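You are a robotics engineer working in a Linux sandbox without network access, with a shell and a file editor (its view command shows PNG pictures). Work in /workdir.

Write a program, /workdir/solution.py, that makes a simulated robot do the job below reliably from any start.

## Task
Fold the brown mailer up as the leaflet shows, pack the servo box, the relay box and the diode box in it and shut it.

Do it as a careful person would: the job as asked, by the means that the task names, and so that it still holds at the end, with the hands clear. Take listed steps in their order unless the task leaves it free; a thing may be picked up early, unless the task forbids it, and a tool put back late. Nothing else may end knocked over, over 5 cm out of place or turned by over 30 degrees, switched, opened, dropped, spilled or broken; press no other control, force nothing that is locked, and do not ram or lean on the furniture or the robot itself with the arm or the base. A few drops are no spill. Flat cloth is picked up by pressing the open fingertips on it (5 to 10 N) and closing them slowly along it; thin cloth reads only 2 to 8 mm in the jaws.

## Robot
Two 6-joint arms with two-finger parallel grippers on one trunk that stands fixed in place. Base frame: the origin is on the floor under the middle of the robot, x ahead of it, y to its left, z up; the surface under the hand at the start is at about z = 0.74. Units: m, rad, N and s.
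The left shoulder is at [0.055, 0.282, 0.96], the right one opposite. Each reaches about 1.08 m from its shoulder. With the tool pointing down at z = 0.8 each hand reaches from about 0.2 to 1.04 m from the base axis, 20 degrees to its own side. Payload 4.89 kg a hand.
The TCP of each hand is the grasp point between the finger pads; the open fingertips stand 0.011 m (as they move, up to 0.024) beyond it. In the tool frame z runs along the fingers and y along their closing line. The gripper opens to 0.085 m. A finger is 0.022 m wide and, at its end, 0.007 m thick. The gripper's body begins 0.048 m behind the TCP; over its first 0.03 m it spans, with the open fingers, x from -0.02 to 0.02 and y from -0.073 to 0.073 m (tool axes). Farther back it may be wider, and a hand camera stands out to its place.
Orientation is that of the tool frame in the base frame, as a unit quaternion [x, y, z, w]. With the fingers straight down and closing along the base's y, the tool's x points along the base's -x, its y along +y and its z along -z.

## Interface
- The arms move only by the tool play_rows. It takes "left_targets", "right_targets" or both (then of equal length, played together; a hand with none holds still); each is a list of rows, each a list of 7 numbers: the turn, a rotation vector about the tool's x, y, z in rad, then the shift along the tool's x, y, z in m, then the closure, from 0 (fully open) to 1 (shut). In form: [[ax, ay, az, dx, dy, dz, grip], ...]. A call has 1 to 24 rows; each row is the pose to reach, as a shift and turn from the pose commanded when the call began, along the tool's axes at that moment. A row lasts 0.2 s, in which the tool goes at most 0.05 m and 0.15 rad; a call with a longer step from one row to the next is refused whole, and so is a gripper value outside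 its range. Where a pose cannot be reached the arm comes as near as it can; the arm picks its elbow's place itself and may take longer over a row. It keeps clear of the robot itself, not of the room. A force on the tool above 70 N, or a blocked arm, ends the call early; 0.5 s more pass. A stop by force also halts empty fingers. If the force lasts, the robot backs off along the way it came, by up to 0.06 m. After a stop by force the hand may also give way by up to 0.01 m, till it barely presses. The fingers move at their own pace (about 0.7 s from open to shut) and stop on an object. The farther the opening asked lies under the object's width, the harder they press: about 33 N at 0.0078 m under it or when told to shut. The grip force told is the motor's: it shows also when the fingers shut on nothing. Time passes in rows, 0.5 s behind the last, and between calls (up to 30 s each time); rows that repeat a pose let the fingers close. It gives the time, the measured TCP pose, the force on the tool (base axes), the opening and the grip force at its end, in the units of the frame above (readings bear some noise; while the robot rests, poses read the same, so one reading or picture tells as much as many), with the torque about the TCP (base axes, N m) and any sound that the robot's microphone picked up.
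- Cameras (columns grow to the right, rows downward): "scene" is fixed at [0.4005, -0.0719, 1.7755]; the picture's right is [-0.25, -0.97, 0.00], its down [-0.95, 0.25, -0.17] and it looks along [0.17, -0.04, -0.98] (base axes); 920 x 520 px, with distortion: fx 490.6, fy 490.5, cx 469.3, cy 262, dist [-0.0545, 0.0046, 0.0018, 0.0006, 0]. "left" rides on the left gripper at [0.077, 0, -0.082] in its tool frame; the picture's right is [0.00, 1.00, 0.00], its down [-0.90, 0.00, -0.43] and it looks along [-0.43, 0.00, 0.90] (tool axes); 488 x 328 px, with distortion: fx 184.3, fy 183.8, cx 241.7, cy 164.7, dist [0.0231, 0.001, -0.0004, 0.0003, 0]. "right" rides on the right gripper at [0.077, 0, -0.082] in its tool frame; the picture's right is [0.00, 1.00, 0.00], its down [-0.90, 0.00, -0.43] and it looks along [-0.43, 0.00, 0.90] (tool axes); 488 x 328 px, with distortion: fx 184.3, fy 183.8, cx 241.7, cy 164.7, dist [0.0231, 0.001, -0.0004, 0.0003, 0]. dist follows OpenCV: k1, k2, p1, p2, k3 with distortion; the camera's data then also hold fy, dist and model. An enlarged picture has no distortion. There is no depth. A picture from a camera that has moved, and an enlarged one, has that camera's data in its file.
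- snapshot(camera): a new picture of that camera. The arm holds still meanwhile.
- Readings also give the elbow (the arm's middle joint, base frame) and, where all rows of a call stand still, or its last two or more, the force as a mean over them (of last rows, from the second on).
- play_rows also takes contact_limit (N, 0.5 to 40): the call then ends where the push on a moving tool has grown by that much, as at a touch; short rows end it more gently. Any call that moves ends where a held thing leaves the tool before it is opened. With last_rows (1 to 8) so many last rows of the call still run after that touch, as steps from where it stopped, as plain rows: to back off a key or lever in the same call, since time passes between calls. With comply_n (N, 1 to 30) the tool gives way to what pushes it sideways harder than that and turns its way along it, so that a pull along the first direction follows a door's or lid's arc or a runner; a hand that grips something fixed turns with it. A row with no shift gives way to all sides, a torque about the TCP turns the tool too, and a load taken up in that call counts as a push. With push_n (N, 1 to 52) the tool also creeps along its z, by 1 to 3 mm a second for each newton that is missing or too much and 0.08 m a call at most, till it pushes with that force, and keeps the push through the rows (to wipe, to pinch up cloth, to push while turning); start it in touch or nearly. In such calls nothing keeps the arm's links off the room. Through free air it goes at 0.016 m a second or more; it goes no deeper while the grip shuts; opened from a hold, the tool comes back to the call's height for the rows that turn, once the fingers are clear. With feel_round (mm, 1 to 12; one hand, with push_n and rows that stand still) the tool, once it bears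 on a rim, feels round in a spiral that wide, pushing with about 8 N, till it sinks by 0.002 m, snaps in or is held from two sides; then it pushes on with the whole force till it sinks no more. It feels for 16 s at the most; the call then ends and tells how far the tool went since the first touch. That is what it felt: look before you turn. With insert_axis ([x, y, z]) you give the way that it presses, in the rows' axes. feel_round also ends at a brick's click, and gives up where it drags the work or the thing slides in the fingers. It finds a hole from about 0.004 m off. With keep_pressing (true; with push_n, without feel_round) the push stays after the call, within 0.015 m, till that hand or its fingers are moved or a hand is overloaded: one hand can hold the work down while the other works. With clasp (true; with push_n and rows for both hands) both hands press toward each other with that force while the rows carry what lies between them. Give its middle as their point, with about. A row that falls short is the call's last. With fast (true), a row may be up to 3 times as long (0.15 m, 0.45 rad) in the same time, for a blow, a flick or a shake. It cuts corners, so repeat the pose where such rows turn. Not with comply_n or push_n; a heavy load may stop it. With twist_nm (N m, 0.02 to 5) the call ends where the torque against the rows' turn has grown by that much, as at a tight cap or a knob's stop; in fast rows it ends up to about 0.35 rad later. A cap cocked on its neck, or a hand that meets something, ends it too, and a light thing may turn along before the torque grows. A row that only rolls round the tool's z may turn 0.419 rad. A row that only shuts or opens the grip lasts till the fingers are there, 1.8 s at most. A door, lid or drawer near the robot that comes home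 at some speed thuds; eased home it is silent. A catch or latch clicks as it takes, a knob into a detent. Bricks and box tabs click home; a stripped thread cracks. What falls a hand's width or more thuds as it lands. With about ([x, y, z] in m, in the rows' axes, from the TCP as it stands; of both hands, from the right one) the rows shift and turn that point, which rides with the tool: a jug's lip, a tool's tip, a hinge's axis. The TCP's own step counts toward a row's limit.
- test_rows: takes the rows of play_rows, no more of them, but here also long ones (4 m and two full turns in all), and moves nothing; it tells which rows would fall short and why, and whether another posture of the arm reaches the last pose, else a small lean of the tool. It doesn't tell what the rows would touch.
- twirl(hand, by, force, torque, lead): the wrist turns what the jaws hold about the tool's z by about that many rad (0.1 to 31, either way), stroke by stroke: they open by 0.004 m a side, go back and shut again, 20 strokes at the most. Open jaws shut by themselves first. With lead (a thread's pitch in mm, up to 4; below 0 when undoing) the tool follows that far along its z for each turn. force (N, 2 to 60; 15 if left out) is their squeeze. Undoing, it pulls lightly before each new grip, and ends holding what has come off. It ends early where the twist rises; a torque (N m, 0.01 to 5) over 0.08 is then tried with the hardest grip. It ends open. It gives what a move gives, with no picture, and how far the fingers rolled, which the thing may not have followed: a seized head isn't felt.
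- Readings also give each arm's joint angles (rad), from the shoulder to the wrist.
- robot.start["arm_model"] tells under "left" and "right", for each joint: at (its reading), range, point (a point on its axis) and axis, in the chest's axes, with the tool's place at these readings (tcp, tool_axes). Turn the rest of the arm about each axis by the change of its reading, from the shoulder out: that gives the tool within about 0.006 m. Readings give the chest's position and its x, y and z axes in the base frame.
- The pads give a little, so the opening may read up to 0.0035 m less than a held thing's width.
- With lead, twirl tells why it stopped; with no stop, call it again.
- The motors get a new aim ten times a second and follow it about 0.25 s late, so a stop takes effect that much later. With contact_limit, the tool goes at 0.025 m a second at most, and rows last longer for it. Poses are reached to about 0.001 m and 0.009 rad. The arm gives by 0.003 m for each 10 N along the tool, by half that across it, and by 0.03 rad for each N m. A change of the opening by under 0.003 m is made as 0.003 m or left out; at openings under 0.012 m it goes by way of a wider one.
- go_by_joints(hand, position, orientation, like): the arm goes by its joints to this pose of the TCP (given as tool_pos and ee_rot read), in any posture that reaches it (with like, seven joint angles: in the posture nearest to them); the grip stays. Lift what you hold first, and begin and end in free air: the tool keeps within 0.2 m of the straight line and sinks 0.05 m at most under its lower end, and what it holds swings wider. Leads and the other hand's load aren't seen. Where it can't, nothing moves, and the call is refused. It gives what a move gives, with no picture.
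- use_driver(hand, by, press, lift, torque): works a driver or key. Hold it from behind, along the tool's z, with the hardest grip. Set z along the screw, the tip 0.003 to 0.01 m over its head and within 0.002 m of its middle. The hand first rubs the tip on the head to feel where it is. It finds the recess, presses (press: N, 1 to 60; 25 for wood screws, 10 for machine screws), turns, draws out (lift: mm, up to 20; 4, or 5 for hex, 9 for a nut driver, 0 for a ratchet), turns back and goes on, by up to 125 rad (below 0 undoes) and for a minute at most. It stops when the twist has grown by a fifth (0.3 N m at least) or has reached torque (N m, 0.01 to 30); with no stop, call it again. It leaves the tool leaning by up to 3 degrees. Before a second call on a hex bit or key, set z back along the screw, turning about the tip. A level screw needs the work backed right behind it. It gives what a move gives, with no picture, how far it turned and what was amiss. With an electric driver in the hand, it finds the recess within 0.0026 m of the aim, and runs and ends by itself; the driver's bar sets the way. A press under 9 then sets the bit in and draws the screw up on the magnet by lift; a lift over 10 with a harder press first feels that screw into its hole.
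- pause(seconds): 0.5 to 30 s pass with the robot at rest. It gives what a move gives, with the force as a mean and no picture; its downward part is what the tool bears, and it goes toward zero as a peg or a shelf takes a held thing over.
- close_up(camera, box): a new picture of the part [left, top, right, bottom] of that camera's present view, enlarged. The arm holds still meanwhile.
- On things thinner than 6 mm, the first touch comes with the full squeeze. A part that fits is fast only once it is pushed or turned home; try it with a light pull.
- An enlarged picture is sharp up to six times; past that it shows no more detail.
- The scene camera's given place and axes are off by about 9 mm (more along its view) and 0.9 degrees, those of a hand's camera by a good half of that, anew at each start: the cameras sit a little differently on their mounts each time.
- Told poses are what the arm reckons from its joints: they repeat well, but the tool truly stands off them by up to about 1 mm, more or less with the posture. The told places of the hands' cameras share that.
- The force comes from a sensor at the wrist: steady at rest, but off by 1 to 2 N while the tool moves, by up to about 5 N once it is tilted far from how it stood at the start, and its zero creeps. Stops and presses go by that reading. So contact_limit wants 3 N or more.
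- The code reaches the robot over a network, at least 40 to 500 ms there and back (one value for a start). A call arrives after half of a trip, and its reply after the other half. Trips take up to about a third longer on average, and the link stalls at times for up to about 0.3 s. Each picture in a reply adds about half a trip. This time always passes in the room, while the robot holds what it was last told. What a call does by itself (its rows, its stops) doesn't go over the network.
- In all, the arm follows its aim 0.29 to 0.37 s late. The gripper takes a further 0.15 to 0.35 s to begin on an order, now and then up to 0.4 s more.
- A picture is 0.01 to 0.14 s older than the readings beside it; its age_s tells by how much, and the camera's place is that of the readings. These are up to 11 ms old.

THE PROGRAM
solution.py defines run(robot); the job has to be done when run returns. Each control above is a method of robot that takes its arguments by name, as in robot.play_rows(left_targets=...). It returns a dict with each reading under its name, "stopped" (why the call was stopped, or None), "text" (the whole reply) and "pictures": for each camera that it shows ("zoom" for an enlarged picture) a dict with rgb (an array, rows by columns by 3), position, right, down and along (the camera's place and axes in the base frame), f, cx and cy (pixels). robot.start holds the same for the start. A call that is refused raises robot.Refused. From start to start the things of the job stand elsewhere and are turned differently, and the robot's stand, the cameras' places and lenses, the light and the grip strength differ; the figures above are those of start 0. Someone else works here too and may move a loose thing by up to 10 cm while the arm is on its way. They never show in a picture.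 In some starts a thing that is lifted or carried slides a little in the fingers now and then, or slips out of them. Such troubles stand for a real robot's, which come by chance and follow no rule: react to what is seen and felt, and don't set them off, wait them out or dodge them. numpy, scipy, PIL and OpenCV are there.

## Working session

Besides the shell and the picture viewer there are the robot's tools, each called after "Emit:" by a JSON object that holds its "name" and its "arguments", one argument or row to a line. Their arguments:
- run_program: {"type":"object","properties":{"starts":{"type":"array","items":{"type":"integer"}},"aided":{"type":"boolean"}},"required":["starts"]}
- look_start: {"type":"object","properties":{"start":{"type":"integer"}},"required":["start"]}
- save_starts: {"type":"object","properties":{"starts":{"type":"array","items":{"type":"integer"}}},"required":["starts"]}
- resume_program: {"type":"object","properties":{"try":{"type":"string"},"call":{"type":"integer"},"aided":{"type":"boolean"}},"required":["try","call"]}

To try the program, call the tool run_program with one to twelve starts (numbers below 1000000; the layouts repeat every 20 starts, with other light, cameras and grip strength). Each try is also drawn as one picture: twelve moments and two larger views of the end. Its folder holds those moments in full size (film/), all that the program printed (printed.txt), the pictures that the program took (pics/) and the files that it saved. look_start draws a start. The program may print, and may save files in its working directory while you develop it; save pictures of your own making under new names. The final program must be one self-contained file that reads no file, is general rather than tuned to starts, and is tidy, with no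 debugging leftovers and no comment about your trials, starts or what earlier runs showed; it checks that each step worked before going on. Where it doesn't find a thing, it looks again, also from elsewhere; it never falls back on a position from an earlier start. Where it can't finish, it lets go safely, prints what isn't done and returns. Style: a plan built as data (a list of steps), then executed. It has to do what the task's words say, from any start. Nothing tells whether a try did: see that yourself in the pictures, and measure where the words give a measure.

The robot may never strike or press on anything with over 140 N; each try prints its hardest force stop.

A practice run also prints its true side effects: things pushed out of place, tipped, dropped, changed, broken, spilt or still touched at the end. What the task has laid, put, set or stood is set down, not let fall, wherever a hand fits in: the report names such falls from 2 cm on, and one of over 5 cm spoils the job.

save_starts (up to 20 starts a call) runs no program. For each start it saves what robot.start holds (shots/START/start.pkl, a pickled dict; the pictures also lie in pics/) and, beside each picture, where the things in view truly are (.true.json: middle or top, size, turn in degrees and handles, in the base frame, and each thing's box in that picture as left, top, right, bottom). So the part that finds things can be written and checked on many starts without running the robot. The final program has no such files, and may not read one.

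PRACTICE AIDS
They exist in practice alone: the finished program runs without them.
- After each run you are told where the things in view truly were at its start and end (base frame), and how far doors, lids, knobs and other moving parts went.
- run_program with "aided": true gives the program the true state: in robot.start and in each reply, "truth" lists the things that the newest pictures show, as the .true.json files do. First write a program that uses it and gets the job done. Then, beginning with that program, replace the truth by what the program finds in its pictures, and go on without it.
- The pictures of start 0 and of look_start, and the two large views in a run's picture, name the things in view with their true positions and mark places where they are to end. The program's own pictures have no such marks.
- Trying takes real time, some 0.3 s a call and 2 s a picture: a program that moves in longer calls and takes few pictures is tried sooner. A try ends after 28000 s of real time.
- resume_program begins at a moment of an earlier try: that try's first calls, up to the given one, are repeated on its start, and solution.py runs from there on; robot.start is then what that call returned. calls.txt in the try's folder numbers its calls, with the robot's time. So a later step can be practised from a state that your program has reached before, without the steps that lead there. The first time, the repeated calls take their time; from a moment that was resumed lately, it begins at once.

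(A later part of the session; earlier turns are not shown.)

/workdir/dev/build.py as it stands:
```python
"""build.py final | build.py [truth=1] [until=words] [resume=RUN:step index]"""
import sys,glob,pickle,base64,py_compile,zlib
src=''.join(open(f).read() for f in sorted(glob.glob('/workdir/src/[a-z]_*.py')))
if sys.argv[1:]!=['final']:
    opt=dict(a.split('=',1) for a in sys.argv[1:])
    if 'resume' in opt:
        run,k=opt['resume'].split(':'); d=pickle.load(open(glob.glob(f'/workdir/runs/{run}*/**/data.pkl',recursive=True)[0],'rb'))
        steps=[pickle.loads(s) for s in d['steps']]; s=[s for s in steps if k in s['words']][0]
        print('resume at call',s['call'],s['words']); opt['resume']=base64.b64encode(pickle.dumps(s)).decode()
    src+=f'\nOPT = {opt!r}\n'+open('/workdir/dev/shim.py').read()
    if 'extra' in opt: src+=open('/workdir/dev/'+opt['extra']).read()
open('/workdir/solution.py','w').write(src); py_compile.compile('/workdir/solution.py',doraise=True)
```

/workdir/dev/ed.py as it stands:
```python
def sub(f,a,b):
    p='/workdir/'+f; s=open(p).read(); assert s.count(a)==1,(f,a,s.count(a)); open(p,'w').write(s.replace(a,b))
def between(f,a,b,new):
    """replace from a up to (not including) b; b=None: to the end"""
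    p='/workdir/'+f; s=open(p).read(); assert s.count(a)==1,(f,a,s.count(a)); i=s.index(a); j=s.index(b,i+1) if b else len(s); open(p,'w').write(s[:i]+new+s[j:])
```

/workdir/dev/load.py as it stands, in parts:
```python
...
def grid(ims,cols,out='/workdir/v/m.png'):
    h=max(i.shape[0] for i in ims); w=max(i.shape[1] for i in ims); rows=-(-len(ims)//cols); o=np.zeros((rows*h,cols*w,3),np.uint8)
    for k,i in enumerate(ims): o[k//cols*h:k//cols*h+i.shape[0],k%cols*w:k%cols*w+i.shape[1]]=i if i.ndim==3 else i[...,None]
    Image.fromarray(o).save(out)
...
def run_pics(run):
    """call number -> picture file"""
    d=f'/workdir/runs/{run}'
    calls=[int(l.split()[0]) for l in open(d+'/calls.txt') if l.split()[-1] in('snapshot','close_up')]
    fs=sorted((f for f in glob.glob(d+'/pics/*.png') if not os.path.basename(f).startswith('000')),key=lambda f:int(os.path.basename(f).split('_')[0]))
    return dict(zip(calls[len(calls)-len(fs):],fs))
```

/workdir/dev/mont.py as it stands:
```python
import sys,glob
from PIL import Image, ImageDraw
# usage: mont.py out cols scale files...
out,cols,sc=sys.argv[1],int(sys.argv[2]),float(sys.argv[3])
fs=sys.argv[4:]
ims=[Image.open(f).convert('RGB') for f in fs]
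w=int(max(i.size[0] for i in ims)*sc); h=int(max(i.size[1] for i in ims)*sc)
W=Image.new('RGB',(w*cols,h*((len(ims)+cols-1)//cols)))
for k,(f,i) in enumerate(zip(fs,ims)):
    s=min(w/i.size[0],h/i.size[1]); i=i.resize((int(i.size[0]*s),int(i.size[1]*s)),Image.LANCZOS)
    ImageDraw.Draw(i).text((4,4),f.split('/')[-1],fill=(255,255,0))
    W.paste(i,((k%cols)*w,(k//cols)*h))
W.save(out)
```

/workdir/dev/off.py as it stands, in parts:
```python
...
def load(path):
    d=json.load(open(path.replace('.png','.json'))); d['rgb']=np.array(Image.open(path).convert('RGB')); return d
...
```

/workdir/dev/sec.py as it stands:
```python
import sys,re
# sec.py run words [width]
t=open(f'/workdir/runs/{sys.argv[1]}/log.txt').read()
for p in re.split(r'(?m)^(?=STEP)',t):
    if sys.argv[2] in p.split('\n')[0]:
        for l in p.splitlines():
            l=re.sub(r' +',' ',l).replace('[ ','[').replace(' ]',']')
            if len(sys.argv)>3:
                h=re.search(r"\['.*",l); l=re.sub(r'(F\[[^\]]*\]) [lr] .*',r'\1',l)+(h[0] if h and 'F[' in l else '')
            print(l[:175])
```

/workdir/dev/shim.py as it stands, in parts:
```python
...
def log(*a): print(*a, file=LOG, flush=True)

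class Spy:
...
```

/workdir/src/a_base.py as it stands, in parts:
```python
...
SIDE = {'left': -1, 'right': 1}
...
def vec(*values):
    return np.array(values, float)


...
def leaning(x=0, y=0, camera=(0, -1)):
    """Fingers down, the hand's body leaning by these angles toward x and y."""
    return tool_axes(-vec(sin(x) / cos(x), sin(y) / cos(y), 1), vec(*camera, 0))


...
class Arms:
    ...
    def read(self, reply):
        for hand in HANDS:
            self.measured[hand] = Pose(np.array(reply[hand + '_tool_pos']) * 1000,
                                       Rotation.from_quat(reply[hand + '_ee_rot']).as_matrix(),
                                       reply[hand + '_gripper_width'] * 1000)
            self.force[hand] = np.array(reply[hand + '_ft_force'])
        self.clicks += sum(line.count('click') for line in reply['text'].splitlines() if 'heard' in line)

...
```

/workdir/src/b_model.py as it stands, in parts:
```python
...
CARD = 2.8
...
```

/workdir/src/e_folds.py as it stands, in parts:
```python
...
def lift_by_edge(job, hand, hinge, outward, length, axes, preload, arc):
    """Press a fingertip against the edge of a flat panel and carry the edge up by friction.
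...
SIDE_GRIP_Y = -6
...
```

View /workdir/runs/041_start5/film.png

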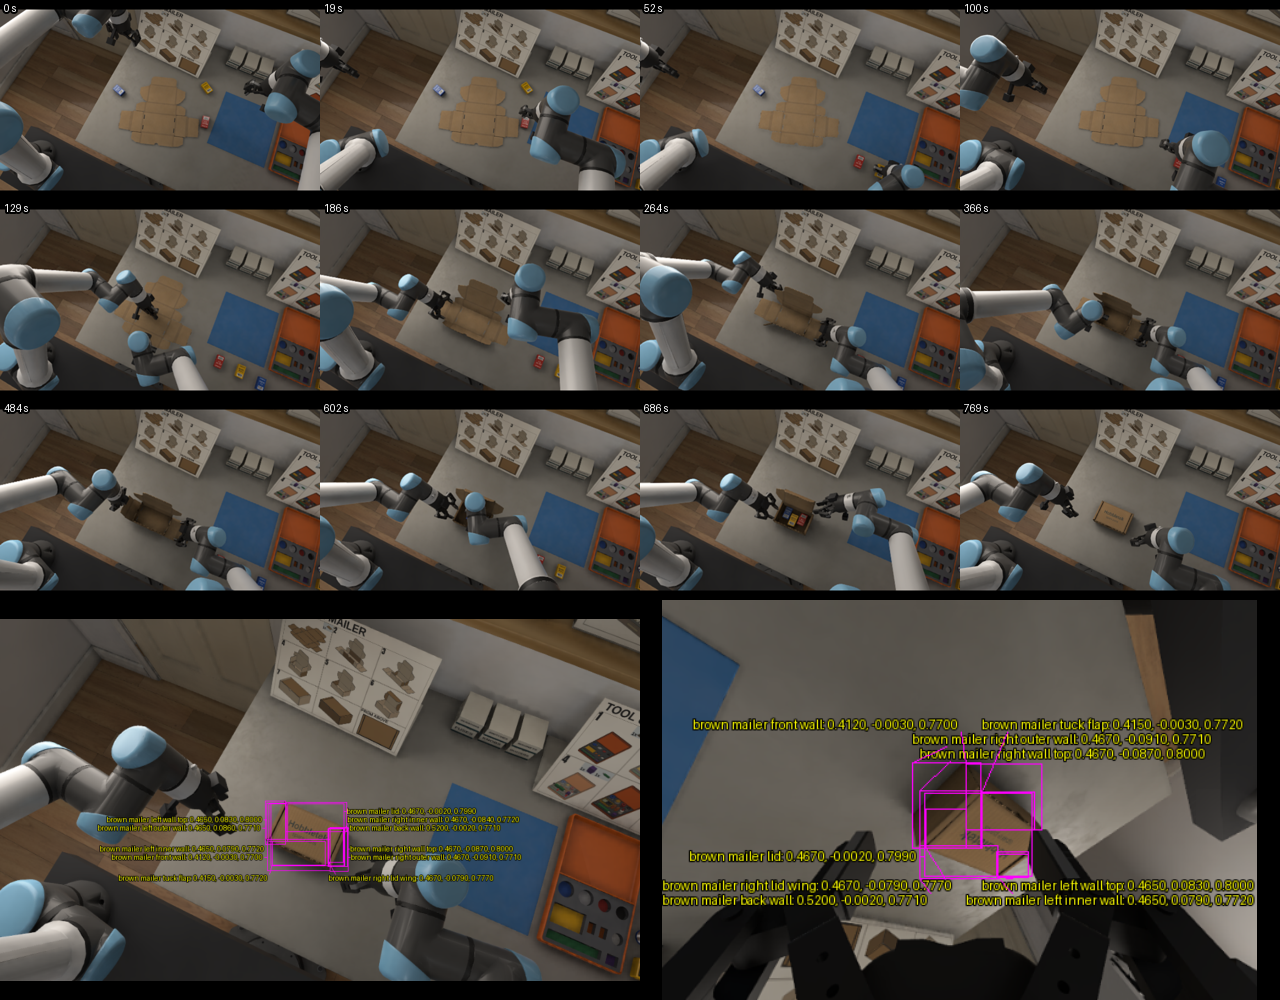

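```bash
cd /workdir && for r in 0 4 5 17 12; do echo == $r; python3 dev/sec.py 041_start$r "side flap" s | cut -c1-140 | grep -v TRY; python3 dev/sec.py 041_start$r "side wall in" s | grep -A4 TRY | grep -vE "^--" | awk 'NR%5==1||NR%5==3||NR%5==0' | tr '\n' '|' | cut -c1-700; echo; done
```

```text
== 0
STEP 19 call 223 t 363 lift the left side flap
 224 367 l* [-229.7 -6.4 5.2] w0.0 F[0.4 -0.5 0.2]
 225 368 l* [-228.6 -5.4 0.] w0.0 F[-0.8 -0.5 2.9]
 226 369 l* [-220.3 -5.8 0.] w0.0 F[-8.2 0.4 3.4]
 227 374 l* [-190.4 -6. 70.9] w0.0 F[0.2 0. -0.2]
 228 376 l* [-231. -5.8 97.5] w0.0 F[0.3 0.1 -0.7]
 229 379 l* [-164.6 -50.1 170.1] w85.1 F[-0.6 0.1 -1.2]
 LOOK 232 look (461.0,1.1,-90.3) FW=91 BW=91 LFE=86 LBE?=82 RFE=86 RBE=86 | err -1.2,-0.5,0.2
STEP 21 call 277 t 470 lift the right side flap
 278 474 l* [-91.9 -18.5 64.4] w44.4 F[-1. 0.2 -1.6]
 279 477 l* [-92.2 -18.1 55.9] w47.4 F[-4.5 -3.4 23.4]
 280 478 r* [143.8 -3.3 58.5] w85.1 F[-0.9 0.4 -0.8]
 281 480 r* [165.3 -49.3 169.9] w85.1 F[-0.7 0.7 -0.5]
 LOOK 284 look (460.9,0.8,-90.3) FW=89 BW=89 LFE=90 LBE=90 LOW=90 LWT=82 LIW=98 RFE?=86 RBE?=86 | err -1.2,-0.5,0.2 LBE-6
 285 484 r* [228.6 -6.1 4.8] w0.0 F[0.4 -0.2 0.6]
 286 485 r* [229.2 -6.3 -0.2] w0.0 F[0. -1.2 3.1]
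 287 486 r* [220.5 -6.2 -0.3] w0.0 F[7.3 -0.8 2.3]
 288 490 r* [191.3 -5.7 70.6] w0.0 F[0.2 0.1 -0.6]
 289 493 r* [231. -6. 97.6] w0.0 F[0.3 -0.1 0.]
 290 495 r* [165.8 -49.8 171.] w84.7 F[-0.2 0.4 -0.7]
 LOOK 293 look (462.0,0.2,-90.0) FW=89 BW=89 LFE=90 LBE=90 LOW=90 LWT=82 LIW=98 RFE?=86 RBE?=86 | err -1.7,0.1,-0.1
 TRY 1| 234 388 l* [-162.1 -5.7 96.1] w0.0 F[-0.1 -0.4 -0.7]| 236 395 l* [-48.3 -5.5 65.8] w0.0 F[-0.3 0.3 -0.1]| TRY 2| 264 446 l* [-162.6 -5.1 96.4] w0.0 F[-1.4 0.2 0.1]| 266 452 l* [-49.5 -5.2 66.3] w0.0 F[-1.1 -0. 1.9]| TRY 1| 295 505 r* [162.7 -6.5 95.8] w0.0 F[0.1 -0.4 0.1]| 297 512 r* [49.1 -6.7 65.8] w0.0 F[0. 0. 0.9]| TRY 2| 325 562 r* [162.5 -5.7 96.4] w0.0 F[1.1 0.4 -0.2]| 327 568 r* [48.3 -5.6 66.] w0.0 F[0.7 0.6 2.3]|

== 4
STEP 19 call 212 t 334 lift the left side flap
 213 338 l* [-229.9 -5.8 4.5] w0.0 F[-0.2 -0.4 0.3]
 214 339 l* [-228.2 -5.6 -0.4] w0.0 F[1.2 -0.7 2.6]
 215 340 l* [-220.1 -6.2 -0.3] w0.0 F[-6.9 -1.1 0.9]
 216 345 l* [-190. -5.7 70.7] w0.0 F[-0.4 -0.9 0.2]
 217 347 l* [-230.3 -5.7 97.8] w0.0 F[0. -1. 0.2]
 218 350 l* [-165.4 -50.1 170.5] w85.0 F[-1.6 -0.3 -0.9]
 LOOK 221 look (509.1,0.6,-90.4) FW=91 BW=91 LFE=86 LBE?=82 RFE=86 RBE=87 | err -0.4,0.8,0.1
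STEP 21 call 326 t 552 lift the right side flap
 327 555 l* [-91.9 -17.6 65.4] w44.5 F[-2.6 -0.3 -0.6]
 328 558 l* [-92.9 -17.1 56.3] w46.4 F[-5.1 -2.4 23.9]
 329 559 r* [144. -2.5 57.7] w85.0 F[0.7 -1.8 0.5]
 STOP 329 stopped in row 2 (right hand): the held thing left the tool;
 330 560 r* [143.7 -2. 67.3] w85.0 F[0.4 -1.7 0.7]
 331 562 r* [164.9 -51. 169.7] w85.0 F[0.1 -1.1 0.3]
 LOOK 334 look (509.0,0.2,-90.0) FW=88 BW=89 LFE=90 LBE=90 LOW=90 LWT=80 LIW=100 RFE?=86 RBE?=86 | err -0.2,1.2,0.3 LBE-6
 335 565 r* [229.2 -5.1 5.6] w0.0 F[-0.6 0.6 -0.6]
 336 566 r* [229.2 -5.9 0.2] w0.0 F[-0.4 -0.5 3.2]
 337 568 r* [220.5 -5.9 0.2] w0.0 F[6. 0.6 -0.7]
 338 572 r* [190.8 -6.8 71.5] w0.0 F[-0.3 0.5 -0.7]
 339 575 r* [231.3 -7.3 97.5] w0.0 F[-0.6 0.3 -1.]
 340 577 r* [164.9 -48.9 170.7] w85.0 F[0.6 -1.1 0.4]
 LOOK 343 look (510.0,0.0,-90.0) FW=88 BW=89 LFE=90 LBE=90 LOW=90 LWT=80 LIW=100 RFE?=86 RBE?=86 | err -0.6,1.1,0.2
 TRY 1| 223 359 l* [-162.5 -5.9 95.9] w0.0 F[0.1 -0.9 0.]| 225 366 l* [-49.2 -5.5 66.5] w0.0 F[-0.5 -1.3 1.5]| TRY 2| 253 416 l* [-162.6 -6.1 96.] w0.0 F[0. -0.8 0.6]| 255 422 l* [-48.8 -6.1 65.7] w0.0 F[-0.3 -0.1 1.]| TRY 3| 283 472 l* [-162.5 -6.1 95.6] w0.0 F[-0.6 -0.3 -0.2]| 285 479 l* [-48.6 -6. 65.7] w0.0 F[0.3 -0.9 0.7]| TRY 4| 313 528 l* [-162.9 -6.5 96.1] w0.0 F[-1.4 -1.6 -0.1]| 315 535 l* [-49. -5.1 65.9] w0.0 F[-0.5 0.3 2.8]| TRY 1| 345 586 r* [162.2 -5.9 95.4] w0.0 F[-0.3 -0.2 -0.9]| 347 593 r* [49. -5.4 65.5] w0.0 F[-0.1 0.7 0.]| TRY 2| 375 644 r* [162.6 -6.8 96.4] w0.0 F[0.7 0.9 -0.9]| 377 651 r* [48.6 -6.3 67.] w0.0 F[1. 1.1 1.3]|

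== 5
STEP 19 call 225 t 306 lift the left side flap
 226 309 l* [-228.8 -6.4 4.3] w0.0 F[-0. 0.1 -0.3]
 227 310 l* [-229.4 -5.4 0.2] w0.0 F[0.3 -0.6 2.6]
 228 311 l* [-220. -5.6 0.2] w0.0 F[-6.2 -0.1 1.2]
 229 312 l* [-219.8 -6. 0.2] w0.0 F[-7.7 0.5 1.1]
 230 316 l* [-189.6 -5. 71.] w0.0 F[-0.6 -0.7 -0.4]
 231 318 l* [-231.6 -6.2 98.2] w0.0 F[-0.4 0.1 -0.2]
 232 320 l* [-164.5 -48.7 170.5] w84.8 F[-0.2 -1.6 -0.5]
 LOOK 235 look (460.1,-0.8,-90.4) FW=92 BW=89 LFE=85 LBE?=82 RFE=85 RBE=85 | err -0.4,-0.3,0.2
STEP 21 call 340 t 506 lift the right side flap
 341 509 l* [-92. -18.5 64.1] w44.5 F[-0.3 -2.3 -0.2]
 342 511 l* [-92.3 -17.5 57.7] w46.0 F[-0.1 -3.9 26.2]
 343 512 r* [143.3 -2.5 58.3] w84.8 F[2.6 -1.1 1.]
 344 514 r* [165.7 -49.7 170.8] w84.8 F[1.8 -0.4 -0.1]
 LOOK 347 look (460.1,-1.0,-90.3) FW=88 BW=88 LFE=90 LBE=90 LOW=90 LWT=82 LIW=97 RFE?=85 RBE?=85 | err -0.7,0.1,0.4 LBE-7
 348 517 r* [229.4 -6. 4.6] w0.0 F[-0. 0.3 0.]
 349 518 r* [228.9 -5.8 -0.3] w0.0 F[0.6 -0.1 2.9]
 350 519 r* [219.8 -5.5 -0.1] w0.0 F[8.2 0.5 -0.8]
 351 523 r* [191.6 -6.2 71.3] w0.0 F[2.3 0.1 0.]
 352 525 r* [231.2 -6.3 97.9] w0.0 F[-0. 0.6 -0.5]
 353 527 r* [164.9 -50.2 170.6] w85.3 F[2.4 -0.1 0.8]
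 LOOK 356 look (460.9,-0.5,-90.3) FW=89 BW=88 LFE=90 LBE=90 LOW=90 LWT=82 LIW=97 RFE?=85 RBE?=85 | err -1.4,-0.7,0.1
 TRY 1| 237 329 l* [-162.5 -5.8 96.] w0.0 F[-0.2 -0.2 0.3]| 239 335 l* [-48.4 -6. 65.1] w0.0 F[-0.4 -0.5 0.6]| TRY 2| 267 381 l* [-163.6 -5.2 96.4] w0.0 F[-0.4 -0.5 -0.2]| 269 387 l* [-49.5 -5.8 66.6] w0.0 F[0. -0.2 0.5]| TRY 3| 297 432 l* [-162.6 -6.3 95.8] w0.0 F[-0.4 -0.6 0.]| 299 438 l* [-49. -6.5 65.9] w0.0 F[0. -0.6 0.7]| TRY 4| 327 484 l* [-163.2 -5.5 96.4] w0.0 F[-1.7 -0.9 0.4]| 329 490 l* [-49.1 -5.6 66.4] w0.0 F[-0.8 -0.2 2.3]| TRY 1| 358 536 r* [162.5 -6.2 95.7] w0.0 F[1.4 0.8 -0.6]| 360 542 r* [49. -5.6 66.9] w0.0 F[0.3 -0.3 1.5]|

== 17
STEP 19 call 213 t 364 lift the left side flap
 214 369 l* [-229.6 -6.6 4.7] w0.0 F[0.4 0.1 -0.5]
 215 370 l* [-229.1 -5.2 0.] w0.0 F[1.7 0.1 1.3]
 216 372 l* [-220.1 -5.6 0.] w0.0 F[-5.1 0.5 0.2]
 217 373 l* [-220. -5.5 0.] w0.0 F[-6.6 -1.4 2.9]
 218 374 l* [-219.9 -5.6 0.1] w0.0 F[-10.4 -0.3 0.6]
 219 378 l* [-190. -6. 70.9] w0.0 F[0.4 1. -0.5]
 220 381 l* [-232. -5.5 98.5] w0.0 F[0.4 -0.6 -0.3]
 221 383 l* [-164.3 -50.1 170.1] w85.2 F[-0.4 -0.5 -0.1]
 LOOK 224 look (508.9,-1.7,-89.9) FW=91 BW=91 LFE=86 LBE?=82 RFE=86 RBE=87 | err -0.3,0.1,0.1
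STEP 21 call 270 t 477 lift the right side flap
 271 482 l* [-91.3 -19.2 64.6] w44.0 F[-0.3 -0.9 -0.2]
 272 483 l* [-92.2 -18. 57.5] w45.6 F[-1.9 -4.4 27.9]
 273 485 r* [142.4 -2.3 57.1] w85.2 F[0.5 1. -2.2]
 274 487 r* [165.3 -49.3 170.7] w85.2 F[0.3 0.6 -1.2]
 LOOK 277 look (508.1,-2.0,-89.1) FW=90 BW=88 LFE=90 LBE=90 LOW=90 LWT=81 LIW=98 RFE?=86 RBE?=87 | err 0.5,0.2,-0.3 LBE-8
 278 491 r* [229.5 -5.6 4.6] w0.0 F[0.5 0.4 -0.2]
 279 492 r* [228.2 -5.8 0.] w0.0 F[-0.2 0.1 1.6]
 280 494 r* [219.7 -6.1 0.1] w0.0 F[7.2 0.6 2.9]
 281 495 r* [219.7 -6.1 0.1] w0.0 F[8.5 0.6 3.1]
 282 499 r* [190.1 -6. 70.5] w0.0 F[2.5 -0.1 0.]
 283 502 r* [231.3 -5.5 98.1] w0.0 F[0.1 -0.6 -0.3]
 284 504 r* [164.7 -50.2 170.2] w85.2 F[0.2 -0. -1.2]
 LOOK 287 look (508.0,-1.5,-89.4) FW=90 BW=88 LFE=90 LBE=90 LOW=90 LWT=81 LIW=98 RFE?=86 RBE?=87 | err 1.0,0.1,-0.0
 TRY 1| 226 393 l* [-162.7 -5.8 95.6] w0.0 F[-0.1 -0.3 -0.4]| 228 400 l* [-49.1 -6.1 65.5] w0.0 F[0.5 0.3 -0.2]| TRY 2| 256 452 l* [-162.6 -6. 96.] w0.0 F[-1.7 0.1 -0.6]| 258 458 l* [-48.9 -5.6 66.] w0.0 F[-0.1 -0.2 1.7]| TRY 1| 289 514 r* [163. -6.4 96.5] w0.0 F[1.5 -0. 0.]| 291 521 r* [49.1 -5.5 67.1] w0.0 F[0.6 0.8 1.6]|

== 12
STEP 19 call 213 t 348 lift the left side flap
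 214 352 l* [-229.6 -6.5 5.6] w0.0 F[0.5 0.7 -0.1]
 215 354 l* [-228.9 -5.8 -0.3] w0.0 F[-0.6 1.5 1.8]
 216 355 l* [-219.8 -6.4 -0.4] w0.0 F[-5.9 -0.1 3.2]
 217 356 l* [-219.6 -6.5 -0.3] w0.0 F[-11.3 -0.1 3.5]
 218 360 l* [-190.2 -6. 69.7] w0.0 F[-1.5 -0.9 0.1]
 219 362 l* [-231.6 -6.5 97.7] w0.0 F[0.4 0.1 -0.2]
 220 365 l* [-165. -49.5 169.8] w84.8 F[-0.1 0.8 -0.8]
 LOOK 223 look (512.9,-1.7,-89.6) FW=90 BW=87 LFE=86 LBE?=82 RFE=85 RBE=86 | err -1.1,-1.0,0.1
STEP 21 call 238 t 397 lift the right side flap
 239 401 l* [-91.7 -18.7 64.8] w44.4 F[-0.2 0.6 -0.6]
 240 402 l* [-92. -17.7 56.8] w46.1 F[-1.3 -1.8 26.5]
 241 404 r* [142.1 -1.4 58.1] w84.8 F[0.1 -0.8 0.3]
 242 406 r* [164.9 -49.6 170.4] w84.8 F[0. 0.1 -0.5]
 LOOK 245 look (512.1,-2.0,-89.1) FW=89 BW=88 LFE=90 LBE=90 LOW=90 LWT=80 LIW=100 RFE?=85 RBE?=86 | err -0.2,-0.4,-0.2 LBE-6
 246 410 r* [229.6 -6.1 4.9] w0.0 F[0.1 0.8 1.1]
 247 411 r* [229.3 -5.7 -0.2] w0.0 F[-0.4 -0.2 2.5]
 248 412 r* [229.3 -5.7 -0.2] w0.0 F[0.1 0.3 4.6]
 249 414 r* [219.7 -6. -0.2] w0.0 F[8.3 0.3 3.6]
 250 418 r* [190.9 -6.5 70.8] w0.0 F[3.4 1.3 0.4]
 251 420 r* [231.2 -6.4 98.7] w0.0 F[-0.1 0.4 -0.6]
 252 423 r* [165.5 -49.6 169.2] w85.2 F[0.8 0.3 -0.4]
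 LOOK 255 look (513.1,-2.0,-89.1) FW=89 BW=88 LFE=90 LBE=90 LOW=90 LWT=80 LIW=100 RFE?=85 RBE?=86 | err -0.8,-0.4,-0.2
 TRY 1| 225 374 l* [-162.7 -5.9 96.7] w0.0 F[-0.7 0. -0.2]| 227 381 l* [-49.7 -6.4 66.9] w0.0 F[-1. 0.5 1.4]| TRY 1| 257 432 r* [162.5 -5.9 96.1] w0.0 F[1.3 0.7 -0.3]| 259 439 r* [48.6 -5.9 66.7] w0.0 F[1.8 0.8 3.]|
```

```bash
cd /workdir && python3 - <<'E'
exec(open('dev/load.py').read())
P=run_pics('041_start4')
ims=[]
for c in (221,251,281,311):
    for k in (c-2,c-1):
        im=np.array(Image.open(P[k]).convert('RGB')); print(k,im.shape)
        ims.append(cv2.resize(im,None,fx=400/im.shape[0],fy=400/im.shape[0],interpolation=cv2.INTER_AREA)[:,:480])
grid(ims[0::2]+ims[1::2],4)
E
```

```text
219 (518, 920, 3)
220 (328, 488, 3)
249 (518, 920, 3)
250 (328, 488, 3)
279 (518, 920, 3)
280 (328, 488, 3)
309 (518, 920, 3)
310 (328, 488, 3)
```

View /workdir/v/m.png

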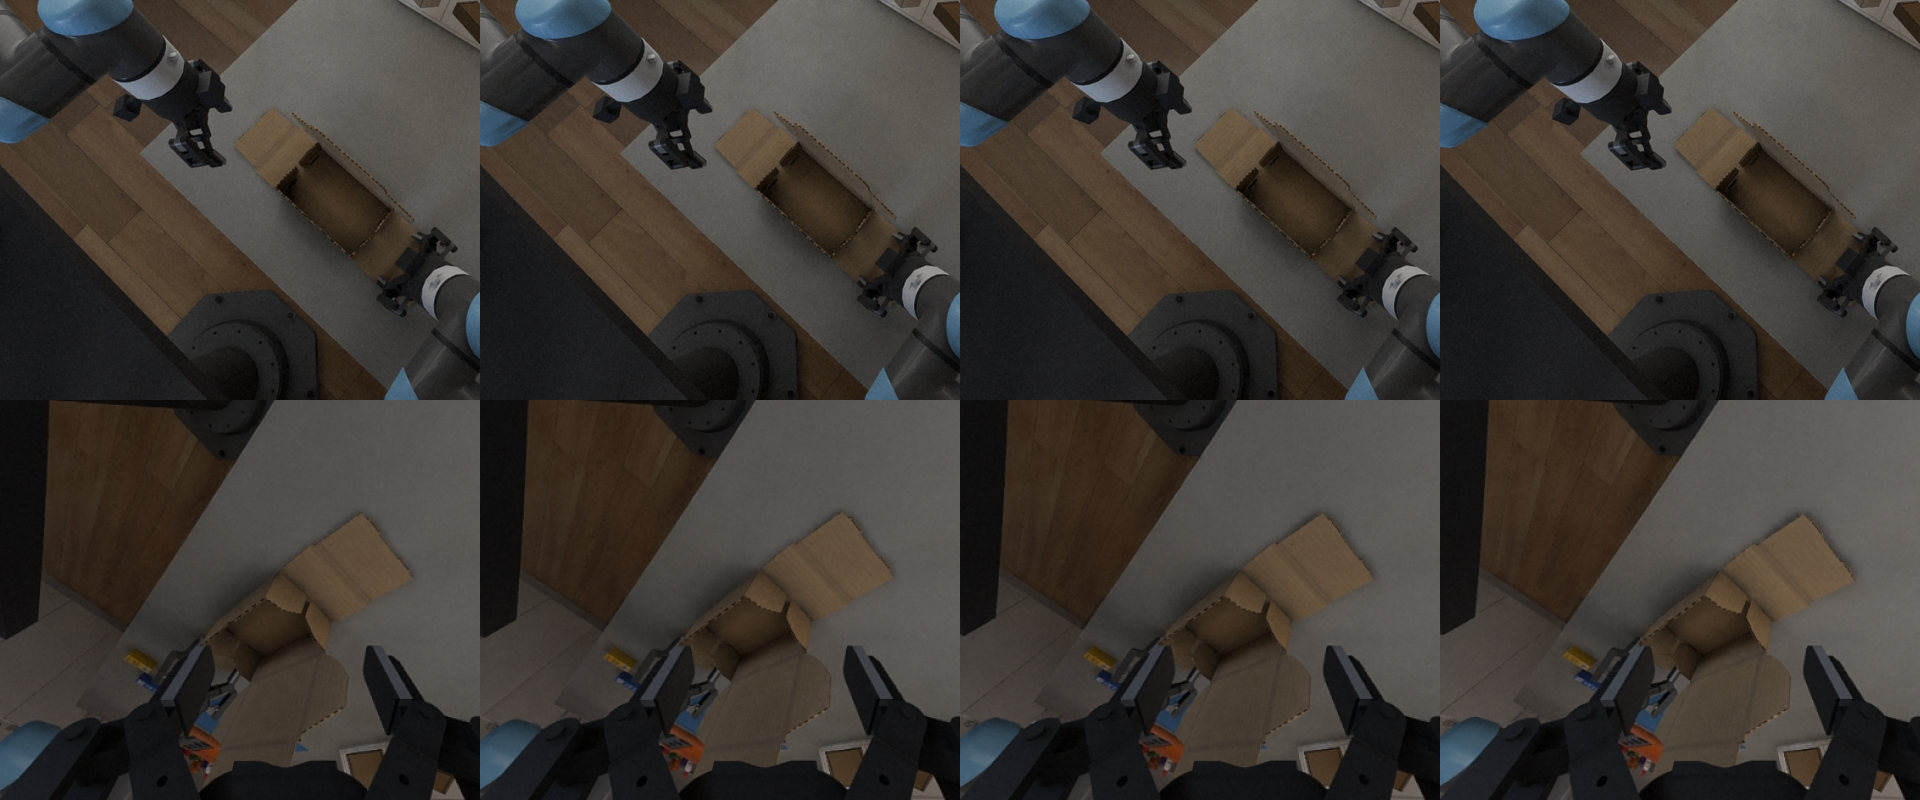

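```bash
cd /workdir && cat > dev/x1.py <<'E'

def lift_side_flap(job, hand):
    s = SIDE[hand]; hinge = vec(88 * s, SIDE_GRIP_Y, CARD / 2); outward = X * s; axes = leaning(camera=(s, 0))
    go = job.go
    def slow(h, path, **k):
        if len(path) == 13:
            for p in path[:9]:
                go(h, [p], **k)
                job.robot.close_up(camera=hand, box=[184, 170, 304, 250])
                T = job.robot.truth; sn = job.robot.seen
                log('   ', {n: T[n]['now'] for n in T if n.startswith(hand) and 'ear' not in n and 'wing' not in n and sn[n] == job.robot.n}, T['brown mailer']['tilt'])
            return
        return go(h, path, **k)
    job.go = slow
    lift_by_edge(job, hand, hinge, outward, 122, axes, 6.5, ((0, 0), (8, 1.5), (15, 2.5), (38, 3.5)))
PLAN = [st._replace(action=partial(lift_side_flap, hand='left'), check=None) if st.words == 'lift the left side flap' else st for st in PLAN]
E
python3 dev/build.py truth=1 "resume=041_start4:lift the left" "until=roll the left side wall in" extra=x1.py
```

```text
resume at call 212 lift the left side flap
```

Emit:
{"name": "resume_program", "arguments": {
  "try": "041_start4",
  "call": 212,
  "aided": true
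}}

```text
start 4: the program crashed; ended at 335 s after 0 calls; force stops 0; side effects: mailer right roll is still touched; mailer right inner is still touched; picture: runs/042_start4/film.png
truly, at the start (base frame, m): brown mailer middle [0.562, -0.049, 0.741], turned 23.0 degrees; servo box middle [0.677, 0.185, 0.75], turned -2.0 degrees; brown mailer inside top [0.56, -0.046, 0.743], turned 23.0 degrees; relay box middle [0.778, -0.175, 0.75], turned -82.0 degrees; diode box middle [0.825, -0.001, 0.75], turned 13.0 degrees; brown mailer left front ear middle [0.494, -0.167, 0.741], turned to -0.0 degrees (shut 90.0, open 0.0); brown mailer front wall middle [0.594, -0.125, 0.741], turned to 0.0 degrees (shut 90.0, open 0.0); brown mailer left outer wall middle [0.454, -0.095, 0.741], turned to -0.0 degrees (shut 90.0, open 0.0); brown mailer right front ear middle [0.694, -0.082, 0.741], turned to -0.0 degrees (shut 90.0, open 0.0); brown mailer left wall top middle [0.424, -0.107, 0.741], turned to 0.0 degrees (shut 90.0, open 0.0); brown mailer left inner wall middle [0.395, -0.12, 0.741], turned to 0.0 degrees (shut 90.0, open 0.0); brown mailer right lid wing middle [0.588, 0.141, 0.741], turned to 0.0 degrees (shut 90.0, open 0.0); brown mailer right outer wall middle [0.67, -0.004, 0.741], turned to -0.0 degrees (shut 90.0, open 0.0); brown mailer left back ear middle [0.43, -0.016, 0.741], turned to 0.0 degrees (shut 90.0, open 0.0); brown mailer right back ear middle [0.63, 0.068, 0.741], turned to 0.0 degrees (shut 90.0, open 0.0); brown mailer back wall middle [0.53, 0.027, 0.741], turned to -0.0 degrees (shut 90.0, open 0.0)
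truly, at the end (base frame, m): brown mailer middle [0.51, 0.001, 0.742], turned -91.0 degrees; servo box middle [0.465, -0.48, 0.75], turned -90.0 degrees; brown mailer inside top [0.514, 0.001, 0.743], turned -91.0 degrees; relay box middle [0.519, -0.383, 0.75], turned -90.0 degrees; diode box middle [0.409, -0.384, 0.75], turned 90.0 degrees; brown mailer right wall top middle [0.508, -0.149, 0.741], turned to -0.8 degrees (shut 90.0, open 0.0); brown mailer right inner wall middle [0.508, -0.181, 0.741], turned to 0.9 degrees (shut 90.0, open 0.0); brown mailer right outer wall middle [0.508, -0.116, 0.742], turned to -0.0 degrees (shut 90.0, open 0.0); brown mailer right front ear middle [0.479, -0.085, 0.769], turned to 85.9 degrees (shut 90.0, open 0.0); brown mailer right back ear middle [0.539, -0.086, 0.769], turned to 86.6 degrees (shut 90.0, open 0.0); brown mailer right lid wing middle [0.56, -0.098, 0.853], turned to 0.1 degrees (shut 90.0, open 0.0); brown mailer left lid wing middle [0.562, 0.099, 0.853], turned to 0.6 degrees (shut 90.0, open 0.0); brown mailer front wall middle [0.456, 0.002, 0.77], turned to 90.9 degrees (shut 90.0, open 0.0); brown mailer back wall middle [0.563, 0.0, 0.771], turned to 91.0 degrees (shut 90.0, open 0.0); brown mailer left front ear middle [0.481, 0.088, 0.769], turned to 85.6 degrees (shut 90.0, open 0.0); brown mailer lid middle [0.561, 0.0, 0.852], turned to 1.1 degrees (shut 90.0, open 0.0)
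truly, parts that move: brown mailer left front ear turns from 90 (shut) to 0 (open) degrees: -0 at the start, -69.6 to 164.8 on the way, 85.6 at the end; brown mailer front wall turns from 90 (shut) to 0 (open) degrees: 0 at the start, 0 to 161.2 on the way, 90.9 at the end; brown mailer left outer wall turns from 90 (shut) to 0 (open) degrees: -0 at the start, -2.4 to 0.4 on the way, 0.1 at the end; brown mailer right front ear turns from 90 (shut) to 0 (open) degrees: -0 at the start, -69.6 to 165.4 on the way, 85.9 at the end; brown mailer left wall top turns from 90 (shut) to 0 (open) degrees: 0 at the start, -1.2 to 0.9 on the way, -0.9 at the end; brown mailer left inner wall turns from 90 (shut) to 0 (open) degrees: 0 at the start, 0 to 1.6 on the way, 0.8 at the end; brown mailer right lid wing turns from 90 (shut) to 0 (open) degrees: 0 at the start, 0 to 0.2 on the way, 0.1 at the end; brown mailer right outer wall turns from 90 (shut) to 0 (open) degrees: -0 at the start, -0 to 0.3 on the way, -0 at the end
Traceback (most recent call last):
  File "solution.py", line 1376, in run
    spy = Spy(robot, res['call'] if res else 0); job = Job(spy); spy.job = job; first = 0; tries = []
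                                                       ~~~^^^^^
  File "solution.py", line 521, in __init__
    self.overview = View('scene', robot.start['pictures']['scene'], self.mounts['scene'])
                                  ~~~~~~~~~~~~~~~~~~~~~~~^^^^^^^^^
KeyError: 'scene'
```

```bash
cd /workdir && python3 - <<'E'
exec(open('dev/ed.py').read())
sub('dev/build.py',"        print('resume at call'","        import json; s['scene']=json.load(open(sorted(glob.glob(f'/workdir/runs/{run}*/pics/*_scene.json'))[0]))\n        print('resume at call'")
sub('dev/shim.py',"    spy = Spy(robot, res['call'] if res else 0); job","    if res: robot.start['pictures'] = {'scene': {**res['scene'], 'rgb': np.full((520, 920, 3), 99, np.uint8)}}\n    spy = Spy(robot, res['call'] if res else 0); job")
E
python3 dev/build.py truth=1 "resume=041_start4:lift the left" "until=roll the left side wall in" extra=x1.py
```

```text
resume at call 212 lift the left side flap
```

Emit:
{"name": "resume_program", "arguments": {
  "try": "041_start4",
  "call": 212,
  "aided": true
}}

```text
start 4: the program ran to its end; ended at 353 s after 22 calls; force stops 0; side effects: mailer right roll is still touched; mailer right inner is still touched; mailer left inner is still touched; picture: runs/043_start4/film.png
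truly, at the start (base frame, m): brown mailer middle [0.562, -0.049, 0.741], turned 23.0 degrees; servo box middle [0.677, 0.185, 0.75], turned -2.0 degrees; brown mailer inside top [0.56, -0.046, 0.743], turned 23.0 degrees; relay box middle [0.778, -0.175, 0.75], turned -82.0 degrees; diode box middle [0.825, -0.001, 0.75], turned 13.0 degrees; brown mailer left front ear middle [0.494, -0.167, 0.741], turned to -0.0 degrees (shut 90.0, open 0.0); brown mailer front wall middle [0.594, -0.125, 0.741], turned to 0.0 degrees (shut 90.0, open 0.0); brown mailer left outer wall middle [0.454, -0.095, 0.741], turned to -0.0 degrees (shut 90.0, open 0.0); brown mailer right front ear middle [0.694, -0.082, 0.741], turned to -0.0 degrees (shut 90.0, open 0.0); brown mailer left wall top middle [0.424, -0.107, 0.741], turned to 0.0 degrees (shut 90.0, open 0.0); brown mailer left inner wall middle [0.395, -0.12, 0.741], turned to 0.0 degrees (shut 90.0, open 0.0); brown mailer right lid wing middle [0.588, 0.141, 0.741], turned to 0.0 degrees (shut 90.0, open 0.0); brown mailer right outer wall middle [0.67, -0.004, 0.741], turned to -0.0 degrees (shut 90.0, open 0.0); brown mailer left back ear middle [0.43, -0.016, 0.741], turned to 0.0 degrees (shut 90.0, open 0.0); brown mailer right back ear middle [0.63, 0.068, 0.741], turned to 0.0 degrees (shut 90.0, open 0.0); brown mailer back wall middle [0.53, 0.027, 0.741], turned to -0.0 degrees (shut 90.0, open 0.0)
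truly, at the end (base frame, m): brown mailer middle [0.509, 0.0, 0.742], turned -90.0 degrees; servo box middle [0.465, -0.48, 0.75], turned -90.0 degrees; brown mailer inside top [0.513, 0.0, 0.743], turned -90.0 degrees; relay box middle [0.519, -0.383, 0.75], turned -90.0 degrees; diode box middle [0.409, -0.384, 0.75], turned 90.0 degrees; brown mailer right wall top middle [0.508, -0.15, 0.741], turned to -0.9 degrees (shut 90.0, open 0.0); brown mailer right inner wall middle [0.508, -0.181, 0.741], turned to 1.0 degrees (shut 90.0, open 0.0); brown mailer right outer wall middle [0.508, -0.117, 0.742], turned to -0.0 degrees (shut 90.0, open 0.0); brown mailer left inner wall middle [0.511, 0.173, 0.773], turned to 14.6 degrees (shut 90.0, open 0.0); brown mailer right front ear middle [0.479, -0.086, 0.769], turned to 85.8 degrees (shut 90.0, open 0.0); brown mailer right back ear middle [0.539, -0.086, 0.769], turned to 86.6 degrees (shut 90.0, open 0.0); brown mailer left wall top middle [0.51, 0.149, 0.752], turned to 19.4 degrees (shut 90.0, open 0.0); brown mailer left outer wall middle [0.51, 0.117, 0.746], turned to 9.0 degrees (shut 90.0, open 0.0); brown mailer right lid wing middle [0.56, -0.098, 0.853], turned to 0.1 degrees (shut 90.0, open 0.0); brown mailer left lid wing middle [0.561, 0.098, 0.853], turned to 0.6 degrees (shut 90.0, open 0.0); brown mailer left front ear middle [0.48, 0.087, 0.769], turned to 85.6 degrees (shut 90.0, open 0.0)
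truly, parts that move: brown mailer left front ear turns from 90 (shut) to 0 (open) degrees: -0 at the start, -0 to 85.6 on the way, 85.6 at the end; brown mailer front wall turns from 90 (shut) to 0 (open) degrees: 0 at the start, 0 to 90.9 on the way, 90.9 at the end; brown mailer left outer wall turns from 90 (shut) to 0 (open) degrees: -0 at the start, -0 to 9 on the way, 9 at the end; brown mailer right front ear turns from 90 (shut) to 0 (open) degrees: -0 at the start, -0 to 85.9 on the way, 85.8 at the end; brown mailer left wall top turns from 90 (shut) to 0 (open) degrees: 0 at the start, -0.9 to 19.4 on the way, 19.4 at the end; brown mailer left inner wall turns from 90 (shut) to 0 (open) degrees: 0 at the start, 0 to 14.8 on the way, 14.6 at the end; brown mailer right lid wing turns from 90 (shut) to 0 (open) degrees: 0 at the start, 0 to 0.1 on the way, 0.1 at the end; brown mailer right outer wall turns from 90 (shut) to 0 (open) degrees: -0 at the start, -0 to -0 on the way, -0 at the end
Traceback (most recent call last):
  File "solution.py", line 1386, in run
    DATA['steps'].append(pickle.dumps(dict(words=step.words, call=spy.n, job=d, aim={h: tuple(p) for h, p in job.arms.aim.items()})))
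                         ~~~~~~~~~~~~^^^^^^^^^^^^^^^^^^^^^^^^^^^^^^^^^^^^^^^^^^^^^^^^^^^^^^^^^^^^^^^^^^^^^^^^^^^^^^^^^^^^^^^^^^^^^^^
AttributeError: Can't get local object 'lift_side_flap.<locals>.slow'

 t 352
(510.1,1.1,-90.8) FW=91 BW=91 LFE=86 LBE=82 RFE=86 RBE=87
```

```bash
cd /workdir && python3 dev/sec.py 043_start4 lift s; python3 dev/mont.py v/m.png 3 0.6 runs/043_start4/pics/*zoom.png
```

```text
STEP 19 call 212 t 335 lift the left side flap
 TRY 1
 213 338 l* [-229.8 -5.3 4.5] w0.0 F[-0.4 -0.6 0.4]
 214 339 l* [-229.1 -6.5 -0.2] w0.0 F[-0.2 -0.3 2.1]
 215 340 l* [-220. -6.6 -0.2] w0.0 F[-7.9 -2.3 4.4]
 216 341 l* [-220. -6.7 -0.2] w0.0 F[-11.5 -1.1 4.1]
 217 342 l* [-219.7 -7.1 5.2] w0.0 F[-9.6 -0.8 0.2]
 {'left inner wall': 0.9, 'left wall top': 1.2, 'left outer wall': 1.5} 0
 219 344 l* [-218.6 -6.8 11.] w0.0 F[-9.9 -1.4 0.9]
 {'left inner wall': 4.0, 'left wall top': 4.1, 'left outer wall': 1.4} 0
 221 345 l* [-217. -6.7 17.2] w0.0 F[-8.8 -1.4 1.5]
 {'left inner wall': 8.5, 'left wall top': 8.5, 'left outer wall': 0.0} 0
 223 346 l* [-215.1 -7. 23.1] w0.0 F[-8.5 -1. 1.7]
 {'left inner wall': 11.6, 'left wall top': 11.7, 'left outer wall': 0.1} 0
 225 348 l* [-212.9 -6.7 29.5] w0.0 F[-6.7 -2. 1.5]
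 {'left inner wall': 13.7, 'left wall top': 13.8, 'left outer wall': 1.2} 0
 227 349 l* [-210.6 -6.8 34.5] w0.0 F[-6.4 -0.5 2.]
 {'left inner wall': 14.8, 'left wall top': 16.1, 'left outer wall': 1.9} 0
 229 350 l* [-208.2 -6.7 40.5] w0.0 F[-4.4 -1.5 1.3]
 {'left inner wall': 14.8, 'left wall top': 17.8, 'left outer wall': 4.3} 0
 231 351 l* [-206. -6.9 45.5] w0.0 F[-4.9 -0.4 1.8]
 {'left inner wall': 14.8, 'left wall top': 18.8, 'left outer wall': 6.6} 0
 233 352 l* [-203.1 -7. 50.8] w0.0 F[-3.9 -1. 1.3]
 {'left inner wall': 14.8, 'left wall top': 19.4, 'left outer wall': 9.0} 0
Traceback (most recent call last):
 File "solution.py", line 1386, in run
 DATA['steps'].append(pickle.dumps(dict(words=step.words, call=spy.n, job=d, aim={h: tuple(p) for h, p in job.arms.aim.items()})))
 ~~~~~~~~~~~~^^^^^^^^^^^^^^^^^^^^^^^^^^^^^^^^^^^^^^^^^^^^^^^^^^^^^^^^^^^^^^^^^^^^^^^^^^^^^^^^^^^^^^^^^^^^^^^
AttributeError: Can't get local object 'lift_side_flap.<locals>.slow'

END 234 352.4
```

View /workdir/v/m.png

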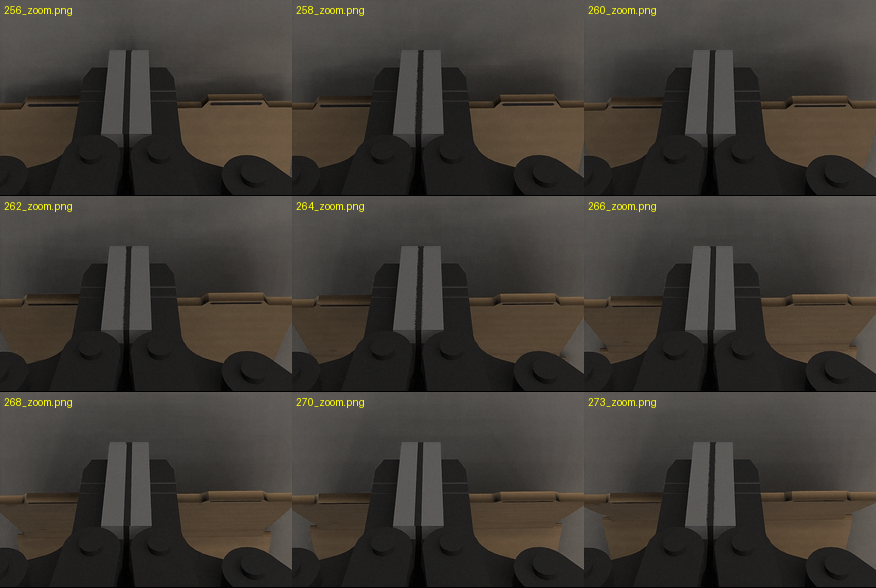

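```bash
cd /workdir && printf 'def run(robot):\n    print(robot.start["text"][:50])\n' > solution.py; sed -n '214,219p' runs/041_start4/calls.txt; ls runs/041_start4 runs/041_start4/film
```

```text
214 339.1 s play_rows
215 340.5 s play_rows
216 344.6 s play_rows
217 347.4 s play_rows
218 349.6 s play_rows
219 349.8 s close_up
runs/041_start4:
calls.txt
data.pkl
film
film.png
log.txt
pics
printed.txt
solution.py

runs/041_start4/film:
00_0s.png
01_26s.png
02_66s.png
03_110s.png
04_149s.png
05_211s.png
06_310s.png
07_429s.png
08_565s.png
09_701s.png
10_818s.png
11_910s.png
```

Emit:
{"name": "resume_program", "arguments": {
  "try": "041_start4",
  "call": 216
}}

```text
start 4: the program ran to its end; ended at 345 s after 0 calls; force stops 0; side effects: mailer right roll is still touched; mailer right inner is still touched; picture: runs/044_start4/film.png
truly, at the start (base frame, m): brown mailer middle [0.562, -0.049, 0.741], turned 23.0 degrees; servo box middle [0.677, 0.185, 0.75], turned -2.0 degrees; brown mailer inside top [0.56, -0.046, 0.743], turned 23.0 degrees; relay box middle [0.778, -0.175, 0.75], turned -82.0 degrees; diode box middle [0.825, -0.001, 0.75], turned 13.0 degrees; brown mailer left front ear middle [0.494, -0.167, 0.741], turned to -0.0 degrees (shut 90.0, open 0.0); brown mailer front wall middle [0.594, -0.125, 0.741], turned to 0.0 degrees (shut 90.0, open 0.0); brown mailer left outer wall middle [0.454, -0.095, 0.741], turned to -0.0 degrees (shut 90.0, open 0.0); brown mailer right front ear middle [0.694, -0.082, 0.741], turned to -0.0 degrees (shut 90.0, open 0.0); brown mailer left wall top middle [0.424, -0.107, 0.741], turned to 0.0 degrees (shut 90.0, open 0.0); brown mailer left inner wall middle [0.395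, -0.12, 0.741], turned to 0.0 degrees (shut 90.0, open 0.0); brown mailer right lid wing middle [0.588, 0.141, 0.741], turned to 0.0 degrees (shut 90.0, open 0.0); brown mailer right outer wall middle [0.67, -0.004, 0.741], turned to -0.0 degrees (shut 90.0, open 0.0); brown mailer left back ear middle [0.43, -0.016, 0.741], turned to 0.0 degrees (shut 90.0, open 0.0); brown mailer right back ear middle [0.63, 0.068, 0.741], turned to 0.0 degrees (shut 90.0, open 0.0); brown mailer back wall middle [0.53, 0.027, 0.741], turned to -0.0 degrees (shut 90.0, open 0.0)
truly, at the end (base frame, m): brown mailer middle [0.509, 0.001, 0.742], turned -90.0 degrees; servo box middle [0.465, -0.48, 0.75], turned -90.0 degrees; brown mailer inside top [0.513, 0.001, 0.743], turned -90.0 degrees; relay box middle [0.519, -0.383, 0.75], turned -90.0 degrees; diode box middle [0.409, -0.384, 0.75], turned 90.0 degrees; brown mailer right wall top middle [0.508, -0.149, 0.741], turned to -0.8 degrees (shut 90.0, open 0.0); brown mailer right inner wall middle [0.508, -0.181, 0.741], turned to 1.0 degrees (shut 90.0, open 0.0); brown mailer right outer wall middle [0.508, -0.117, 0.742], turned to 0.0 degrees (shut 90.0, open 0.0); brown mailer right front ear middle [0.479, -0.086, 0.769], turned to 85.8 degrees (shut 90.0, open 0.0); brown mailer right back ear middle [0.538, -0.086, 0.769], turned to 86.6 degrees (shut 90.0, open 0.0); brown mailer left inner wall middle [0.511, 0.182, 0.742], turned to -1.6 degrees (shut 90.0, open 0.0); brown mailer left wall top middle [0.511, 0.151, 0.742], turned to 2.4 degrees (shut 90.0, open 0.0); brown mailer left lid wing middle [0.561, 0.098, 0.853], turned to 0.6 degrees (shut 90.0, open 0.0); brown mailer left outer wall middle [0.51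, 0.118, 0.742], turned to -0.1 degrees (shut 90.0, open 0.0); brown mailer right lid wing middle [0.56, -0.098, 0.853], turned to 0.1 degrees (shut 90.0, open 0.0); brown mailer left front ear middle [0.48, 0.088, 0.769], turned to 85.6 degrees (shut 90.0, open 0.0)
truly, parts that move: brown mailer left front ear turns from 90 (shut) to 0 (open) degrees: -0 at the start, -0 to 85.6 on the way, 85.6 at the end; brown mailer front wall turns from 90 (shut) to 0 (open) degrees: 0 at the start, 0 to 90.9 on the way, 90.9 at the end; brown mailer left outer wall turns from 90 (shut) to 0 (open) degrees: -0 at the start, -0.1 to 0.1 on the way, -0.1 at the end; brown mailer right front ear turns from 90 (shut) to 0 (open) degrees: -0 at the start, -0 to 85.9 on the way, 85.8 at the end; brown mailer left wall top turns from 90 (shut) to 0 (open) degrees: 0 at the start, -0.9 to 2.4 on the way, 2.4 at the end; brown mailer left inner wall turns from 90 (shut) to 0 (open) degrees: 0 at the start, -1.6 to 0.8 on the way, -1.6 at the end; brown mailer right lid wing turns from 90 (shut) to 0 (open) degrees: 0 at the start, 0 to 0.1 on the way, 0.1 at the end; brown mailer right outer wall turns from 90 (shut) to 0 (open) degrees: -0 at the start, -0 to -0 on the way, 0 at the end
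t: 344.6
left_tool_pos: [0.507, 0.191, 0.8349]
lef
```

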